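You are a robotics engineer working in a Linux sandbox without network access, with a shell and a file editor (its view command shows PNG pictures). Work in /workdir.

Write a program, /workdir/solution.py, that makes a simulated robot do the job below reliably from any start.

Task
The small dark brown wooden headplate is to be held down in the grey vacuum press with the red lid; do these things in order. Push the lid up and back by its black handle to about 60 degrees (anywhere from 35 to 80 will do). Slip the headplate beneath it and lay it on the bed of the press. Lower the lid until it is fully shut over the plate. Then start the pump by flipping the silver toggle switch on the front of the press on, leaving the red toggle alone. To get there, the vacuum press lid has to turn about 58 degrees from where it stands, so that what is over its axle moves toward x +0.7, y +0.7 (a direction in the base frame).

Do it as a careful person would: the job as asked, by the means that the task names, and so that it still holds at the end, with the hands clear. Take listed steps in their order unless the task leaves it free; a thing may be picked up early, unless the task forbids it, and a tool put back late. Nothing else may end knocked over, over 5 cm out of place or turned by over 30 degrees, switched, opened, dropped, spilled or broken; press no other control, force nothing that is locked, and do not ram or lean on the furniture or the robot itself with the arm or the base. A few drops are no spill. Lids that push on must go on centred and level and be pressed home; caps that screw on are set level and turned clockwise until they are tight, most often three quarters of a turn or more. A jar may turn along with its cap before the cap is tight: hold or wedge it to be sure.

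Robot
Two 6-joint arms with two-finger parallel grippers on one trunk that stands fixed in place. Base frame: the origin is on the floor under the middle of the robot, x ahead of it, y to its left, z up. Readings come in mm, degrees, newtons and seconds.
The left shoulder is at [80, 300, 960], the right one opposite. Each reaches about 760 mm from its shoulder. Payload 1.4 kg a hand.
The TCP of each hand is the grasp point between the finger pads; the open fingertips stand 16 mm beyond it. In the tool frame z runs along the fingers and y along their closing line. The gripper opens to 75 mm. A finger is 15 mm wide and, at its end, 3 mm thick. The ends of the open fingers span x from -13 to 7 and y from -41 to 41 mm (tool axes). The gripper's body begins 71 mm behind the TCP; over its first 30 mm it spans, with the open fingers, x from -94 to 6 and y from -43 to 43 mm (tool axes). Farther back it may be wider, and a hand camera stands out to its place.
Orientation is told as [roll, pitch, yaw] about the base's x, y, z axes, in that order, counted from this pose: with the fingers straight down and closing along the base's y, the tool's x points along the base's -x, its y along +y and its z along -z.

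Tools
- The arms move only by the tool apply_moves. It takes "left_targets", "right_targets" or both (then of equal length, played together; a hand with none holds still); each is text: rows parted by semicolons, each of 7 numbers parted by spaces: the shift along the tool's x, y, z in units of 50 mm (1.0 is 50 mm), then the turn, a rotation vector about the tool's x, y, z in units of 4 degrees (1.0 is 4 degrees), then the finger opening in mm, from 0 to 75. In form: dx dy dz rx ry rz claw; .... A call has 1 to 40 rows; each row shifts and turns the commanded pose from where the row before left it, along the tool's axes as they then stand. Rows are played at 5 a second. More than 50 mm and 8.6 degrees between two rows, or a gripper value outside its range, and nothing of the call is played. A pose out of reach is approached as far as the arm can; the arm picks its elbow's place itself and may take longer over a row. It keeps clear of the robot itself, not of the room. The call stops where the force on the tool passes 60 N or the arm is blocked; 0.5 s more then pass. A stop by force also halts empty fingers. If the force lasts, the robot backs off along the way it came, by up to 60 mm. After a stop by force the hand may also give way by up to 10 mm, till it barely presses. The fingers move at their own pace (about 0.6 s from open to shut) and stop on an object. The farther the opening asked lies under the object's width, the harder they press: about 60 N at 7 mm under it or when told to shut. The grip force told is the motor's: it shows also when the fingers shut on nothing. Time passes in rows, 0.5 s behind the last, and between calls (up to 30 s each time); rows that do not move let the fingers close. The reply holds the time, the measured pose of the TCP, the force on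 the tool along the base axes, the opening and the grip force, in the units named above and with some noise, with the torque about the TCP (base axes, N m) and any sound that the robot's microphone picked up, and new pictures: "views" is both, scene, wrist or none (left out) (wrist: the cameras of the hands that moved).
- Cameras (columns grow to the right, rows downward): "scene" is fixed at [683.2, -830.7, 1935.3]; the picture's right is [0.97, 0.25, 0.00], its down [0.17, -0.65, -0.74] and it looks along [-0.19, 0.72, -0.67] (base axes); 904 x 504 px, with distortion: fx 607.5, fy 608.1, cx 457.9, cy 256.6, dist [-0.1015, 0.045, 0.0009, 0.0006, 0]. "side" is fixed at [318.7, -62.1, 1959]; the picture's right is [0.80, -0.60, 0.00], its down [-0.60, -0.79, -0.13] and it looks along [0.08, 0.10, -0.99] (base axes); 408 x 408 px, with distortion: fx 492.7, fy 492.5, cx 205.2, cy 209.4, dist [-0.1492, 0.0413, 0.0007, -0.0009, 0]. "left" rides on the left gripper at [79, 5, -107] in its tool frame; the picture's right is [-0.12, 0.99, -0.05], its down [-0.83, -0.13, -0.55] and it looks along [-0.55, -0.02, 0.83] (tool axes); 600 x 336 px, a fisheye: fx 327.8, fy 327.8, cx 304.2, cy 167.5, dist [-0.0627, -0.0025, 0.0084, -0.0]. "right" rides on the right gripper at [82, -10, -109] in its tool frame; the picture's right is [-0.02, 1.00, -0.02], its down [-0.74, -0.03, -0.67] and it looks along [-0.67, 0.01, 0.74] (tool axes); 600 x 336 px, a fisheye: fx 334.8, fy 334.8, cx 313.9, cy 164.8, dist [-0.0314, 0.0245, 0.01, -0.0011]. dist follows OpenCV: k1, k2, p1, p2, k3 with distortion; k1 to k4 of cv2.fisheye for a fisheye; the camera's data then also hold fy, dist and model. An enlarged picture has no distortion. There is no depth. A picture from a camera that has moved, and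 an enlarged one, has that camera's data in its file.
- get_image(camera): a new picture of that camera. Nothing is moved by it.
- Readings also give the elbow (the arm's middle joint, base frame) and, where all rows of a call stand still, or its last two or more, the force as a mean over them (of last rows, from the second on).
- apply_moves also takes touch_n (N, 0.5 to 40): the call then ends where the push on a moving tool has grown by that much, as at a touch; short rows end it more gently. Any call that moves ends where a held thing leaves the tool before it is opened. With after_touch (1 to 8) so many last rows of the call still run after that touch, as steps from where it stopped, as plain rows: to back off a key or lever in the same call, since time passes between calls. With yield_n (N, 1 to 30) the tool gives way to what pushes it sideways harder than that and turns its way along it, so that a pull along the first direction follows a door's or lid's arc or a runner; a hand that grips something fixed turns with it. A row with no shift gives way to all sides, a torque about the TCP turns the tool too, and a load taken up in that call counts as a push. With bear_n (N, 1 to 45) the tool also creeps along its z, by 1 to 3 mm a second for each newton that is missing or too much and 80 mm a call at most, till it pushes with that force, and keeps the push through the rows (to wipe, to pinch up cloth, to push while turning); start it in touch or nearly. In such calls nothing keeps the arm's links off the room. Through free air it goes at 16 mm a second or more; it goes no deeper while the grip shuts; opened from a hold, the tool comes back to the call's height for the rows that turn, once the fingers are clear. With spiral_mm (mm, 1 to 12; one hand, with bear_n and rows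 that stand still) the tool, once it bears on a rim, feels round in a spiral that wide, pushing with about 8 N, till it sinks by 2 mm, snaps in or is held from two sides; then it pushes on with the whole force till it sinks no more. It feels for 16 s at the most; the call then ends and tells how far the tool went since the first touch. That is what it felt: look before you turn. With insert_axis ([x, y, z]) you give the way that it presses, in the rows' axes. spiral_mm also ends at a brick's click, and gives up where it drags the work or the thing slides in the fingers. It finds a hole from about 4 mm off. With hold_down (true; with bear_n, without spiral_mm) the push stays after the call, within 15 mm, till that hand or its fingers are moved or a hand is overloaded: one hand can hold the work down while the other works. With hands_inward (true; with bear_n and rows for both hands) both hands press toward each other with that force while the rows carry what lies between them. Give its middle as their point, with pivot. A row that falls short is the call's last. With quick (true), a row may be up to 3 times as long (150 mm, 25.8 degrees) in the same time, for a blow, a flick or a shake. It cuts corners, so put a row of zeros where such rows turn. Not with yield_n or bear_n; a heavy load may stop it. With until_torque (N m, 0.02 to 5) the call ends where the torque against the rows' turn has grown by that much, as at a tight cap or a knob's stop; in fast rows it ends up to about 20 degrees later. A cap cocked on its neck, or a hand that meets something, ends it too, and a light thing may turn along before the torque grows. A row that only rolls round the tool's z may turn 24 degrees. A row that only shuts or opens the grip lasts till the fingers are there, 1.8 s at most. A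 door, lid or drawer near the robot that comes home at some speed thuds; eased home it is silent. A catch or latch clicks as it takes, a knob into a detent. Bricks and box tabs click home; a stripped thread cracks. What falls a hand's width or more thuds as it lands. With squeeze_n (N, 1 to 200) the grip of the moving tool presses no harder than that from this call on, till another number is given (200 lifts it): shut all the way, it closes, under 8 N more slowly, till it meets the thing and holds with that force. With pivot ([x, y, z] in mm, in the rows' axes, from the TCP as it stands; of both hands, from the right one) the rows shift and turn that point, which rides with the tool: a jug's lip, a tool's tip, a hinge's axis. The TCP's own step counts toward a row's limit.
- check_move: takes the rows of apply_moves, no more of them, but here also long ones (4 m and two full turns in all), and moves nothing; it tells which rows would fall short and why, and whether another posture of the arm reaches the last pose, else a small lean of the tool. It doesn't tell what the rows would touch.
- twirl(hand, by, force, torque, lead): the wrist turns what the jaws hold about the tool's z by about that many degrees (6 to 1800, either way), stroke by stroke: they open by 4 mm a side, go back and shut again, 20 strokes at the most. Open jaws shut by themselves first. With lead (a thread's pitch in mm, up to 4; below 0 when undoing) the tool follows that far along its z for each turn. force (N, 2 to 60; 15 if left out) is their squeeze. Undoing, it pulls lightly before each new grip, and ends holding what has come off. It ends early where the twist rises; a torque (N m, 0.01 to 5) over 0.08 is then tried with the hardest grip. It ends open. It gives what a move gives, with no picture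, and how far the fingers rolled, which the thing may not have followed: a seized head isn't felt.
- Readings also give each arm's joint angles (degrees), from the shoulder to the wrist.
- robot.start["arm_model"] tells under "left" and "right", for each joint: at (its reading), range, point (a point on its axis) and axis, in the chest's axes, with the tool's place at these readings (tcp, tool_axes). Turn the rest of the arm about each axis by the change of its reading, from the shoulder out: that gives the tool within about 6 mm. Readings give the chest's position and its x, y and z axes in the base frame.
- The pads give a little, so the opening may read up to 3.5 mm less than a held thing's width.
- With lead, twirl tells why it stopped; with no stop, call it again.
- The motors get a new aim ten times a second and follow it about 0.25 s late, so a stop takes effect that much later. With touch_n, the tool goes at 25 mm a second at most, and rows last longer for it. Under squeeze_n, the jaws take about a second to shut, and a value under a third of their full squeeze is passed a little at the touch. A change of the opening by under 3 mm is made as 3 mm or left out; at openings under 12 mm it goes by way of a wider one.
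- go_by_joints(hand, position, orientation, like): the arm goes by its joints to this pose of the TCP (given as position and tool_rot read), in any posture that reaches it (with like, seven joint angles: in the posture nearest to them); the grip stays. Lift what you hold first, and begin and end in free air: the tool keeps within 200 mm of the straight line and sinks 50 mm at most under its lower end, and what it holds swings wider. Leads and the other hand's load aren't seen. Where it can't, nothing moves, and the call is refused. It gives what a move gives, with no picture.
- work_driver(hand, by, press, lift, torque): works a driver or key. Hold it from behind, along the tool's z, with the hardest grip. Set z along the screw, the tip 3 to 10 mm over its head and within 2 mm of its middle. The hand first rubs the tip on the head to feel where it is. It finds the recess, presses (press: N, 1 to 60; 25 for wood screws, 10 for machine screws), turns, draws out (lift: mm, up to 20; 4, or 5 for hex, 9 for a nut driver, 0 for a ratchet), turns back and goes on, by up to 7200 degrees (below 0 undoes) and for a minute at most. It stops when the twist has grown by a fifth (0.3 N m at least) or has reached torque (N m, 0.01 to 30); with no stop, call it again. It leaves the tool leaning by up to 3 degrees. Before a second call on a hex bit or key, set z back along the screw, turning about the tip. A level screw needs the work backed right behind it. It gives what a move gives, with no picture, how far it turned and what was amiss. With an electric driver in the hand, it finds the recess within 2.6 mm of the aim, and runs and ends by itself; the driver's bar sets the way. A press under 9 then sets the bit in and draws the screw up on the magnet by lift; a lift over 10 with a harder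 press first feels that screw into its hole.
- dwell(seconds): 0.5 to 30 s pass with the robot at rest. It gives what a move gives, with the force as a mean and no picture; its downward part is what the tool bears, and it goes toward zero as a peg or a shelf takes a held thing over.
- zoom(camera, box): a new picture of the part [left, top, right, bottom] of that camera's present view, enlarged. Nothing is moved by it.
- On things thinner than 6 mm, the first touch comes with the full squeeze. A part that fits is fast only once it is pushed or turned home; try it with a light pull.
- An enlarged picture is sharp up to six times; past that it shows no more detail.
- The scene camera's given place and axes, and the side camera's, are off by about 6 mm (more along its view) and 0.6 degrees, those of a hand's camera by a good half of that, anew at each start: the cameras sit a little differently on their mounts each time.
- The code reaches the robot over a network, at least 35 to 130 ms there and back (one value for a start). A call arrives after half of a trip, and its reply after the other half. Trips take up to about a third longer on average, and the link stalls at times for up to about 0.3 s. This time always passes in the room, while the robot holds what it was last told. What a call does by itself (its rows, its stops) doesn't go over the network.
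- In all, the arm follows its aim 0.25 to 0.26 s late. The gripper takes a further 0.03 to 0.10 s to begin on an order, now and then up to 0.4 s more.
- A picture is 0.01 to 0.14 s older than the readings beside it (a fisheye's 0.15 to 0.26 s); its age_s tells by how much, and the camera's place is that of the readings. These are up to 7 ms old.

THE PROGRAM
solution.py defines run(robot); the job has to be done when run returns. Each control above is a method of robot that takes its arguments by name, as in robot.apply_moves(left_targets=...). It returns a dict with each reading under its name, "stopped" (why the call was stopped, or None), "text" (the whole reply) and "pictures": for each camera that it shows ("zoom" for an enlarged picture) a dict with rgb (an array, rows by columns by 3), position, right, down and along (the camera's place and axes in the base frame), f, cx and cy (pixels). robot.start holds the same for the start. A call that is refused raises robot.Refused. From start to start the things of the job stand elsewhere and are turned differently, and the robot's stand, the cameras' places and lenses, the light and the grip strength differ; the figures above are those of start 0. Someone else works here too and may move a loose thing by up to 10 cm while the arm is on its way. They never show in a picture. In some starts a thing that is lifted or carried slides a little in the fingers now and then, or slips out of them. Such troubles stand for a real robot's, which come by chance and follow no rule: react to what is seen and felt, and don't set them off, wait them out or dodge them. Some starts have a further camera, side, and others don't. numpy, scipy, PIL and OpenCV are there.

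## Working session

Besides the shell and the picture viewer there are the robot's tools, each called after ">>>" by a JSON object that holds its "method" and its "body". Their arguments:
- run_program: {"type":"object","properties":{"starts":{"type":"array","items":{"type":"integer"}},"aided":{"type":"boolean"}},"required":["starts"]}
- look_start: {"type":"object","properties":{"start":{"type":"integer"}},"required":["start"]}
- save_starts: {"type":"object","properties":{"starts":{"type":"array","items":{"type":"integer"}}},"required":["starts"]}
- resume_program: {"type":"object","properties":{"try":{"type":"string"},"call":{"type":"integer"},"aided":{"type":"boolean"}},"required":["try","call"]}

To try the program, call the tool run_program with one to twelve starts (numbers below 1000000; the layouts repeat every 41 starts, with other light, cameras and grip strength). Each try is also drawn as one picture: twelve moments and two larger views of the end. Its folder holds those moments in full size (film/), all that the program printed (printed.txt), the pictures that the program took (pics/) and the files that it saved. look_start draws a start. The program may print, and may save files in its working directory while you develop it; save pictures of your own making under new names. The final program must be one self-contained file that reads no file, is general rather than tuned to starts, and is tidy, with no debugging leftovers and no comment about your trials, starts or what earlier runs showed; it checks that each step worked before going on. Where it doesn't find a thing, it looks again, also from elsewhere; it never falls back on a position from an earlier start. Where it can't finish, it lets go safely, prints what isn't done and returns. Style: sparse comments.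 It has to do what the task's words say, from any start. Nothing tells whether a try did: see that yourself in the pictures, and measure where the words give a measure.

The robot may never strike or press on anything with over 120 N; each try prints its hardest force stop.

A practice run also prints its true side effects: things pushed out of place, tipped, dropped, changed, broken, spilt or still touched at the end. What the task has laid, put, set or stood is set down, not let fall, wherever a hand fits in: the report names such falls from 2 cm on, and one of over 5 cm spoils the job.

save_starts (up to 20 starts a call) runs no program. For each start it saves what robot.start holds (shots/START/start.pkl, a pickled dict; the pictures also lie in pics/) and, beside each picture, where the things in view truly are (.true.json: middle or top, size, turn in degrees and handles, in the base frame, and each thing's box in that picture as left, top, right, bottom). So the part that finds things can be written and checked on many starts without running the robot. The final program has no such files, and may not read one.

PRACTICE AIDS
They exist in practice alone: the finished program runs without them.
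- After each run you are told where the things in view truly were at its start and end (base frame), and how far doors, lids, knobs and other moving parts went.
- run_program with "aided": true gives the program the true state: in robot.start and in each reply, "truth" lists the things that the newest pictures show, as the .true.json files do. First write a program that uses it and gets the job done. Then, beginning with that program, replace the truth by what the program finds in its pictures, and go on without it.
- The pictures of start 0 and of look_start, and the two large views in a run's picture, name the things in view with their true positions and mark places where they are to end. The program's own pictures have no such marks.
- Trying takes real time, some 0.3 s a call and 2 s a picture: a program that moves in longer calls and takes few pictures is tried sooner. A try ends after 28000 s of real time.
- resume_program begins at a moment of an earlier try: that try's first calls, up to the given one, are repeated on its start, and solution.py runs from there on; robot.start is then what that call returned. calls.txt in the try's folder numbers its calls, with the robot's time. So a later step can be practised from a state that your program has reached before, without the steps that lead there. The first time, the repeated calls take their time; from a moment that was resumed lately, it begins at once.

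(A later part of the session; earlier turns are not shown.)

>>> {"method": "run_program", "body": {"starts": [441,442,443,444,445,446,447,448,449,450], "aided": false}}

```text
start 441: the program ran to its end; ended at 330 s after 188 calls; force stops 0; side effects: none; picture: runs/053_start441/film.png
truly, at the start (base frame, mm): vacuum press lid middle [681.0, 142.0, 995.0], turned to -0.0 degrees (shut 0.0, open 95.0); walnut headplate middle [429.0, 253.0, 857.0], turned -131.0 degrees; vacuum press bed top [682.0, 144.0, 964.0], turned -46.0 degrees; vacuum press pump switch middle [485.0, 134.0, 895.0], turned to -0.0 degrees (shut 0.0, open 50.0); vacuum press vent valve middle [541.0, 77.0, 895.0], turned to -0.0 degrees (shut 0.0, open 50.0); vacuum press diaphragm middle [682.0, 144.0, 989.0], slid to -0.0 (shut 0.0, open 20.0)
truly, at the end (base frame, mm): vacuum press lid middle [681.0, 142.0, 995.0], turned to 0.0 degrees (shut 0.0, open 95.0); walnut headplate middle [671.0, 155.0, 971.0], turned -156.0 degrees; vacuum press bed top [682.0, 144.0, 964.0], turned -46.0 degrees; vacuum press pump switch middle [485.0, 134.0, 909.0], turned to 50.0 degrees (shut 0.0, open 50.0); vacuum press vent valve middle [541.0, 77.0, 895.0], turned to -0.0 degrees (shut 0.0, open 50.0)
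truly, parts that move: vacuum press lid turns from 0 (shut) to 95 (open) degrees: -0 at the start, -0 to 50.4 on the way, 0 at the end; vacuum press pump switch turns from 0 (shut) to 50 (open) degrees: -0 at the start, -0 to 50 on the way, 50 at the end; vacuum press vent valve turns from 0 (shut) to 50 (open) degrees: -0 at the start, -0 to -0 on the way, -0 at the end; vacuum press diaphragm slides from 0 (shut) to 20 (open) mm: -0 at the start, -0 to 8.5 on the way, 8.5 at the end
Done: the headplate is in the shut press and the pump is on.

start 442: the program ran to its end; ended at 666 s after 337 calls; force stops 0; side effects: none; picture: runs/053_start442/film.png
truly, at the start (base frame, mm): vacuum press lid middle [624.0, -348.0, 1001.0], turned to -0.0 degrees (shut 0.0, open 95.0); walnut headplate middle [700.0, -90.0, 863.0], turned 19.0 degrees; vacuum press bed top [625.0, -348.0, 970.0], turned -87.0 degrees; vacuum press pump switch middle [472.0, -224.0, 900.0], turned to -0.0 degrees (shut 0.0, open 50.0); vacuum press vent valve middle [476.0, -304.0, 900.0], turned to -0.0 degrees (shut 0.0, open 50.0); vacuum press diaphragm middle [625.0, -348.0, 994.0], slid to -0.0 (shut 0.0, open 20.0)
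truly, at the end (base frame, mm): vacuum press lid middle [624.0, -348.0, 1001.0], turned to 0.0 degrees (shut 0.0, open 95.0); walnut headplate middle [634.0, -346.0, 977.0], turned 3.0 degrees; vacuum press bed top [625.0, -348.0, 970.0], turned -87.0 degrees; vacuum press pump switch middle [472.0, -224.0, 915.0], turned to 50.0 degrees (shut 0.0, open 50.0); vacuum press vent valve middle [476.0, -304.0, 900.0], turned to -0.0 degrees (shut 0.0, open 50.0); vacuum press diaphragm middle [625.0, -348.0, 986.0], slid to 8.5 (shut 0.0, open 20.0)
truly, parts that move: vacuum press lid turns from 0 (shut) to 95 (open) degrees: -0 at the start, -0 to 53.1 on the way, 0 at the end; vacuum press pump switch turns from 0 (shut) to 50 (open) degrees: -0 at the start, -0 to 50 on the way, 50 at the end; vacuum press vent valve turns from 0 (shut) to 50 (open) degrees: -0 at the start, -0 to -0 on the way, -0 at the end; vacuum press diaphragm slides from 0 (shut) to 20 (open) mm: -0 at the start, -0 to 8.5 on the way, 8.5 at the end
Done: the headplate is in the shut press and the pump is on.

start 443: the program ran to its end; ended at 377 s after 223 calls; force stops 0; side effects: none; picture: runs/053_start443/film.png
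truly, at the start (base frame, mm): vacuum press lid middle [668.0, -325.0, 998.0], turned to -0.0 degrees (shut 0.0, open 95.0); walnut headplate middle [546.0, -19.0, 860.0], turned -24.0 degrees; vacuum press bed top [670.0, -325.0, 967.0], turned -90.0 degrees; vacuum press pump switch middle [522.0, -195.0, 898.0], turned to -0.0 degrees (shut 0.0, open 50.0); vacuum press vent valve middle [522.0, -275.0, 898.0], turned to -0.0 degrees (shut 0.0, open 50.0); vacuum press diaphragm middle [670.0, -325.0, 992.0], slid to -0.0 (shut 0.0, open 20.0)
truly, at the end (base frame, mm): vacuum press lid middle [668.0, -325.0, 998.0], turned to 0.0 degrees (shut 0.0, open 95.0); walnut headplate middle [673.0, -327.0, 974.0], turned -1.0 degrees; vacuum press bed top [670.0, -325.0, 967.0], turned -90.0 degrees; vacuum press pump switch middle [522.0, -195.0, 912.0], turned to 50.0 degrees (shut 0.0, open 50.0); vacuum press vent valve middle [522.0, -275.0, 898.0], turned to -0.0 degrees (shut 0.0, open 50.0); vacuum press diaphragm middle [670.0, -325.0, 983.0], slid to 8.5 (shut 0.0, open 20.0)
truly, parts that move: vacuum press lid turns from 0 (shut) to 95 (open) degrees: -0 at the start, -0 to 51.7 on the way, 0 at the end; vacuum press pump switch turns from 0 (shut) to 50 (open) degrees: -0 at the start, -0 to 50 on the way, 50 at the end; vacuum press vent valve turns from 0 (shut) to 50 (open) degrees: -0 at the start, -0 to -0 on the way, -0 at the end; vacuum press diaphragm slides from 0 (shut) to 20 (open) mm: -0 at the start, -0 to 8.5 on the way, 8.5 at the end
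Done: the headplate is in the shut press and the pump is on.

start 444: the program ran to its end; ended at 376 s after 205 calls; force stops 0; side effects: none; picture: runs/053_start444/film.png
truly, at the start (base frame, mm): vacuum press lid middle [617.0, -405.0, 1006.0], turned to -0.0 degrees (shut 0.0, open 95.0); walnut headplate middle [590.0, -121.0, 867.0], turned 169.0 degrees; vacuum press bed top [619.0, -405.0, 974.0], turned -92.0 degrees; vacuum press pump switch middle [475.0, -270.0, 905.0], turned to -0.0 degrees (shut 0.0, open 50.0); vacuum press vent valve middle [473.0, -350.0, 905.0], turned to -0.0 degrees (shut 0.0, open 50.0); vacuum press diaphragm middle [619.0, -405.0, 999.0], slid to -0.0 (shut 0.0, open 20.0)
truly, at the end (base frame, mm): vacuum press lid middle [617.0, -405.0, 1006.0], turned to 0.0 degrees (shut 0.0, open 95.0); walnut headplate middle [617.0, -408.0, 981.0], turned 178.0 degrees; vacuum press bed top [619.0, -405.0, 974.0], turned -92.0 degrees; vacuum press pump switch middle [475.0, -270.0, 920.0], turned to 50.0 degrees (shut 0.0, open 50.0); vacuum press vent valve middle [473.0, -350.0, 905.0], turned to -0.0 degrees (shut 0.0, open 50.0); vacuum press diaphragm middle [619.0, -405.0, 990.0], slid to 8.5 (shut 0.0, open 20.0)
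truly, parts that move: vacuum press lid turns from 0 (shut) to 95 (open) degrees: -0 at the start, -0 to 53.7 on the way, 0 at the end; vacuum press pump switch turns from 0 (shut) to 50 (open) degrees: -0 at the start, -0 to 50 on the way, 50 at the end; vacuum press vent valve turns from 0 (shut) to 50 (open) degrees: -0 at the start, -0 to -0 on the way, -0 at the end; vacuum press diaphragm slides from 0 (shut) to 20 (open) mm: -0 at the start, -0 to 8.5 on the way, 8.5 at the end
Done: the headplate is in the shut press and the pump is on.

start 445: the program ran to its end; ended at 585 s after 316 calls; force stops 0; side effects: none; picture: runs/053_start445/film.png
truly, at the start (base frame, mm): vacuum press lid middle [643.0, -353.0, 1000.0], turned to -0.0 degrees (shut 0.0, open 95.0); walnut headplate middle [624.0, -42.0, 862.0], turned 86.0 degrees; vacuum press bed top [645.0, -353.0, 969.0], turned -89.0 degrees; vacuum press pump switch middle [494.0, -226.0, 899.0], turned to -0.0 degrees (shut 0.0, open 50.0); vacuum press vent valve middle [496.0, -306.0, 899.0], turned to -0.0 degrees (shut 0.0, open 50.0); vacuum press diaphragm middle [645.0, -353.0, 993.0], slid to -0.0 (shut 0.0, open 20.0)
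truly, at the end (base frame, mm): vacuum press lid middle [643.0, -353.0, 1000.0], turned to 0.0 degrees (shut 0.0, open 95.0); walnut headplate middle [645.0, -355.0, 976.0], turned -179.0 degrees; vacuum press bed top [645.0, -353.0, 969.0], turned -89.0 degrees; vacuum press pump switch middle [494.0, -226.0, 914.0], turned to 50.0 degrees (shut 0.0, open 50.0); vacuum press vent valve middle [496.0, -306.0, 899.0], turned to -0.0 degrees (shut 0.0, open 50.0); vacuum press diaphragm middle [645.0, -353.0, 985.0], slid to 8.5 (shut 0.0, open 20.0)
truly, parts that move: vacuum press lid turns from 0 (shut) to 95 (open) degrees: -0 at the start, -0 to 51.8 on the way, 0 at the end; vacuum press pump switch turns from 0 (shut) to 50 (open) degrees: -0 at the start, -0 to 50 on the way, 50 at the end; vacuum press vent valve turns from 0 (shut) to 50 (open) degrees: -0 at the start, -0 to -0 on the way, -0 at the end; vacuum press diaphragm slides from 0 (shut) to 20 (open) mm: -0 at the start, -0 to 8.5 on the way, 8.5 at the end
Trying again: the right hand slipped off.
Done: the headplate is in the shut press and the pump is on.

start 446: the program ran to its end; ended at 419 s after 223 calls; force stops 0; side effects: none; picture: runs/053_start446/film.png
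truly, at the start (base frame, mm): vacuum press lid middle [627.0, -394.0, 998.0], turned to -0.0 degrees (shut 0.0, open 95.0); walnut headplate middle [513.0, -100.0, 860.0], turned 66.0 degrees; vacuum press bed top [628.0, -394.0, 967.0], turned -91.0 degrees; vacuum press pump switch middle [484.0, -260.0, 897.0], turned to -0.0 degrees (shut 0.0, open 50.0); vacuum press vent valve middle [482.0, -340.0, 897.0], turned to -0.0 degrees (shut 0.0, open 50.0); vacuum press diaphragm middle [628.0, -394.0, 991.0], slid to -0.0 (shut 0.0, open 20.0)
truly, at the end (base frame, mm): vacuum press lid middle [627.0, -394.0, 998.0], turned to 0.0 degrees (shut 0.0, open 95.0); walnut headplate middle [615.0, -396.0, 974.0], turned -2.0 degrees; vacuum press bed top [628.0, -394.0, 967.0], turned -91.0 degrees; vacuum press pump switch middle [484.0, -260.0, 912.0], turned to 50.0 degrees (shut 0.0, open 50.0); vacuum press vent valve middle [482.0, -340.0, 897.0], turned to -0.0 degrees (shut 0.0, open 50.0); vacuum press diaphragm middle [628.0, -394.0, 983.0], slid to 8.5 (shut 0.0, open 20.0)
truly, parts that move: vacuum press lid turns from 0 (shut) to 95 (open) degrees: -0 at the start, -0 to 54.2 on the way, 0 at the end; vacuum press pump switch turns from 0 (shut) to 50 (open) degrees: -0 at the start, -0 to 50 on the way, 50 at the end; vacuum press vent valve turns from 0 (shut) to 50 (open) degrees: -0 at the start, -0 to -0 on the way, -0 at the end; vacuum press diaphragm slides from 0 (shut) to 20 (open) mm: -0 at the start, -0 to 8.5 on the way, 8.5 at the end
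Trying again: the headplate slipped.
Done: the headplate is in the shut press and the pump is on.

start 447: the program ran to its end; ended at 367 s after 197 calls; force stops 0; side effects: none; picture: runs/053_start447/film.png
truly, at the start (base frame, mm): vacuum press lid middle [569.0, -208.0, 1004.0], turned to -0.0 degrees (shut 0.0, open 95.0); walnut headplate middle [519.0, 40.0, 866.0], turned 163.0 degrees; vacuum press bed top [571.0, -208.0, 973.0], turned -85.0 degrees; vacuum press pump switch middle [413.0, -91.0, 904.0], turned to -0.0 degrees (shut 0.0, open 50.0); vacuum press vent valve middle [419.0, -170.0, 904.0], turned to -0.0 degrees (shut 0.0, open 50.0); vacuum press diaphragm middle [571.0, -208.0, 998.0], slid to -0.0 (shut 0.0, open 20.0)
truly, at the end (base frame, mm): vacuum press lid middle [569.0, -208.0, 1004.0], turned to 0.0 degrees (shut 0.0, open 95.0); walnut headplate middle [576.0, -211.0, 980.0], turned -174.0 degrees; vacuum press bed top [571.0, -208.0, 973.0], turned -85.0 degrees; vacuum press pump switch middle [413.0, -91.0, 918.0], turned to 50.0 degrees (shut 0.0, open 50.0); vacuum press vent valve middle [419.0, -170.0, 904.0], turned to -0.0 degrees (shut 0.0, open 50.0); vacuum press diaphragm middle [571.0, -208.0, 989.0], slid to 8.5 (shut 0.0, open 20.0)
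truly, parts that move: vacuum press lid turns from 0 (shut) to 95 (open) degrees: -0 at the start, -0 to 58.6 on the way, 0 at the end; vacuum press pump switch turns from 0 (shut) to 50 (open) degrees: -0 at the start, -0 to 50 on the way, 50 at the end; vacuum press vent valve turns from 0 (shut) to 50 (open) degrees: -0 at the start, -0 to -0 on the way, -0 at the end; vacuum press diaphragm slides from 0 (shut) to 20 (open) mm: -0 at the start, -0 to 8.5 on the way, 8.5 at the end
Done: the headplate is in the shut press and the pump is on.

start 448: the program ran to its end; ended at 559 s after 270 calls; force stops 0; side effects: none; picture: runs/053_start448/film.png
truly, at the start (base frame, mm): vacuum press lid middle [617.0, -23.0, 998.0], turned to -0.0 degrees (shut 0.0, open 95.0); walnut headplate middle [430.0, 136.0, 860.0], turned 37.0 degrees; vacuum press bed top [619.0, -22.0, 967.0], turned -51.0 degrees; vacuum press pump switch middle [422.0, -12.0, 898.0], turned to -0.0 degrees (shut 0.0, open 50.0); vacuum press vent valve middle [472.0, -75.0, 898.0], turned to -0.0 degrees (shut 0.0, open 50.0); vacuum press diaphragm middle [619.0, -22.0, 992.0], slid to -0.0 (shut 0.0, open 20.0)
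truly, at the end (base frame, mm): vacuum press lid middle [617.0, -23.0, 998.0], turned to 0.0 degrees (shut 0.0, open 95.0); walnut headplate middle [613.0, -27.0, 974.0], turned 39.0 degrees; vacuum press bed top [619.0, -22.0, 967.0], turned -51.0 degrees; vacuum press pump switch middle [422.0, -12.0, 913.0], turned to 50.0 degrees (shut 0.0, open 50.0); vacuum press vent valve middle [472.0, -75.0, 898.0], turned to -0.0 degrees (shut 0.0, open 50.0)
truly, parts that move: vacuum press lid turns from 0 (shut) to 95 (open) degrees: -0 at the start, -0 to 50.4 on the way, 0 at the end; vacuum press pump switch turns from 0 (shut) to 50 (open) degrees: -0 at the start, -0 to 50 on the way, 50 at the end; vacuum press vent valve turns from 0 (shut) to 50 (open) degrees: -0 at the start, -0 to -0 on the way, -0 at the end; vacuum press diaphragm slides from 0 (shut) to 20 (open) mm: -0 at the start, -0 to -0 on the way, -0 at the end
Trying again: the headplate slipped.
Trying again: the headplate is not seen where it was.
Done: the headplate is in the shut press and the pump is on.

start 449: the program ran to its end; ended at 394 s after 217 calls; force stops 0; side effects: none; picture: runs/053_start449/film.png
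truly, at the start (base frame, mm): vacuum press lid middle [629.0, -413.0, 1001.0], turned to -0.0 degrees (shut 0.0, open 95.0); walnut headplate middle [579.0, -145.0, 863.0], turned 135.0 degrees; vacuum press bed top [631.0, -413.0, 970.0], turned -93.0 degrees; vacuum press pump switch middle [490.0, -275.0, 901.0], turned to -0.0 degrees (shut 0.0, open 50.0); vacuum press diaphragm middle [631.0, -413.0, 994.0], slid to -0.0 (shut 0.0, open 20.0)
truly, at the end (base frame, mm): vacuum press lid middle [629.0, -413.0, 1001.0], turned to 0.0 degrees (shut 0.0, open 95.0); walnut headplate middle [631.0, -413.0, 977.0], turned 178.0 degrees; vacuum press bed top [631.0, -413.0, 970.0], turned -93.0 degrees; vacuum press pump switch middle [490.0, -275.0, 915.0], turned to 50.0 degrees (shut 0.0, open 50.0); vacuum press vent valve middle [486.0, -355.0, 901.0], turned to -0.0 degrees (shut 0.0, open 50.0); vacuum press diaphragm middle [631.0, -413.0, 986.0], slid to 8.5 (shut 0.0, open 20.0)
truly, parts that move: vacuum press lid turns from 0 (shut) to 95 (open) degrees: -0 at the start, -0 to 53.7 on the way, 0 at the end; vacuum press pump switch turns from 0 (shut) to 50 (open) degrees: -0 at the start, -0 to 50 on the way, 50 at the end; vacuum press diaphragm slides from 0 (shut) to 20 (open) mm: -0 at the start, -0 to 8.5 on the way, 8.5 at the end; vacuum press vent valve turns from 0 (shut) to 50 (open) degrees: -0 at the start, -0 to -0 on the way, -0 at the end
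Trying again: the headplate slipped.
Trying again: the right hand slipped off.
Done: the headplate is in the shut press and the pump is on.

start 450: the program ran to its end; ended at 476 s after 244 calls; force stops 0; side effects: none; picture: runs/053_start450/film.png
truly, at the start (base frame, mm): vacuum press lid middle [736.0, -166.0, 1002.0], turned to -0.0 degrees (shut 0.0, open 95.0); walnut headplate middle [673.0, 101.0, 864.0], turned -162.0 degrees; vacuum press bed top [738.0, -166.0, 971.0], turned -84.0 degrees; vacuum press pump switch middle [578.0, -51.0, 901.0], turned to -0.0 degrees (shut 0.0, open 50.0); vacuum press vent valve middle [586.0, -130.0, 901.0], turned to -0.0 degrees (shut 0.0, open 50.0); vacuum press diaphragm middle [738.0, -166.0, 995.0], slid to -0.0 (shut 0.0, open 20.0)
truly, at the end (base frame, mm): vacuum press lid middle [736.0, -166.0, 1002.0], turned to 0.0 degrees (shut 0.0, open 95.0); walnut headplate middle [739.0, -171.0, 977.0], turned -173.0 degrees; vacuum press bed top [738.0, -166.0, 971.0], turned -84.0 degrees; vacuum press pump switch middle [578.0, -51.0, 916.0], turned to 50.0 degrees (shut 0.0, open 50.0); vacuum press vent valve middle [586.0, -130.0, 901.0], turned to -0.0 degrees (shut 0.0, open 50.0)
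truly, parts that move: vacuum press lid turns from 0 (shut) to 95 (open) degrees: -0 at the start, -0 to 47.9 on the way, 0 at the end; vacuum press pump switch turns from 0 (shut) to 50 (open) degrees: -0 at the start, -0 to 50 on the way, 50 at the end; vacuum press vent valve turns from 0 (shut) to 50 (open) degrees: -0 at the start, -0 to -0 on the way, -0 at the end; vacuum press diaphragm slides from 0 (shut) to 20 (open) mm: -0 at the start, -0 to -0 on the way, -0 at the end
Done: the headplate is in the shut press and the pump is on.
```

```bash
cd /workdir && cmp solution.py final_c.py && echo same && wc -l solution.py && python3 -m py_compile solution.py && echo compiles; grep -nE "open\(|truth|imwrite|\.save\(|pickle|np\.load|DEBUG" solution.py | head; ls runs | tail -12; cat runs/053_start449/printed.txt
```

```text
same
1843 solution.py
compiles
052_start432
052_start435
053_start441
053_start442
053_start443
053_start444
053_start445
053_start446
053_start447
053_start448
053_start449
053_start450
Trying again: the headplate slipped.
Trying again: the right hand slipped off.
Done: the headplate is in the shut press and the pump is on.
```

View /workdir/runs/053_start449/film.png

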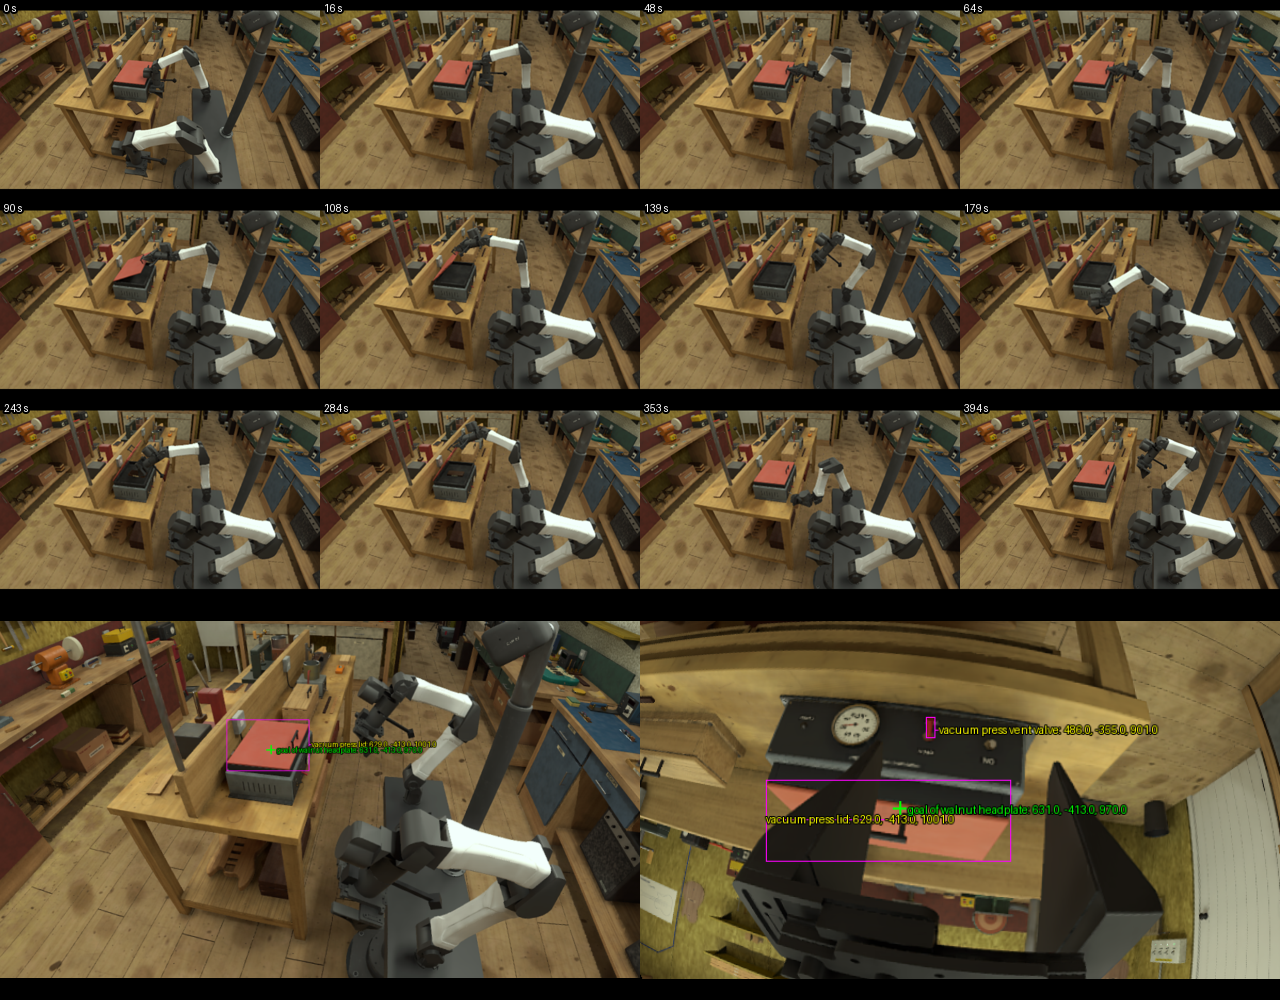

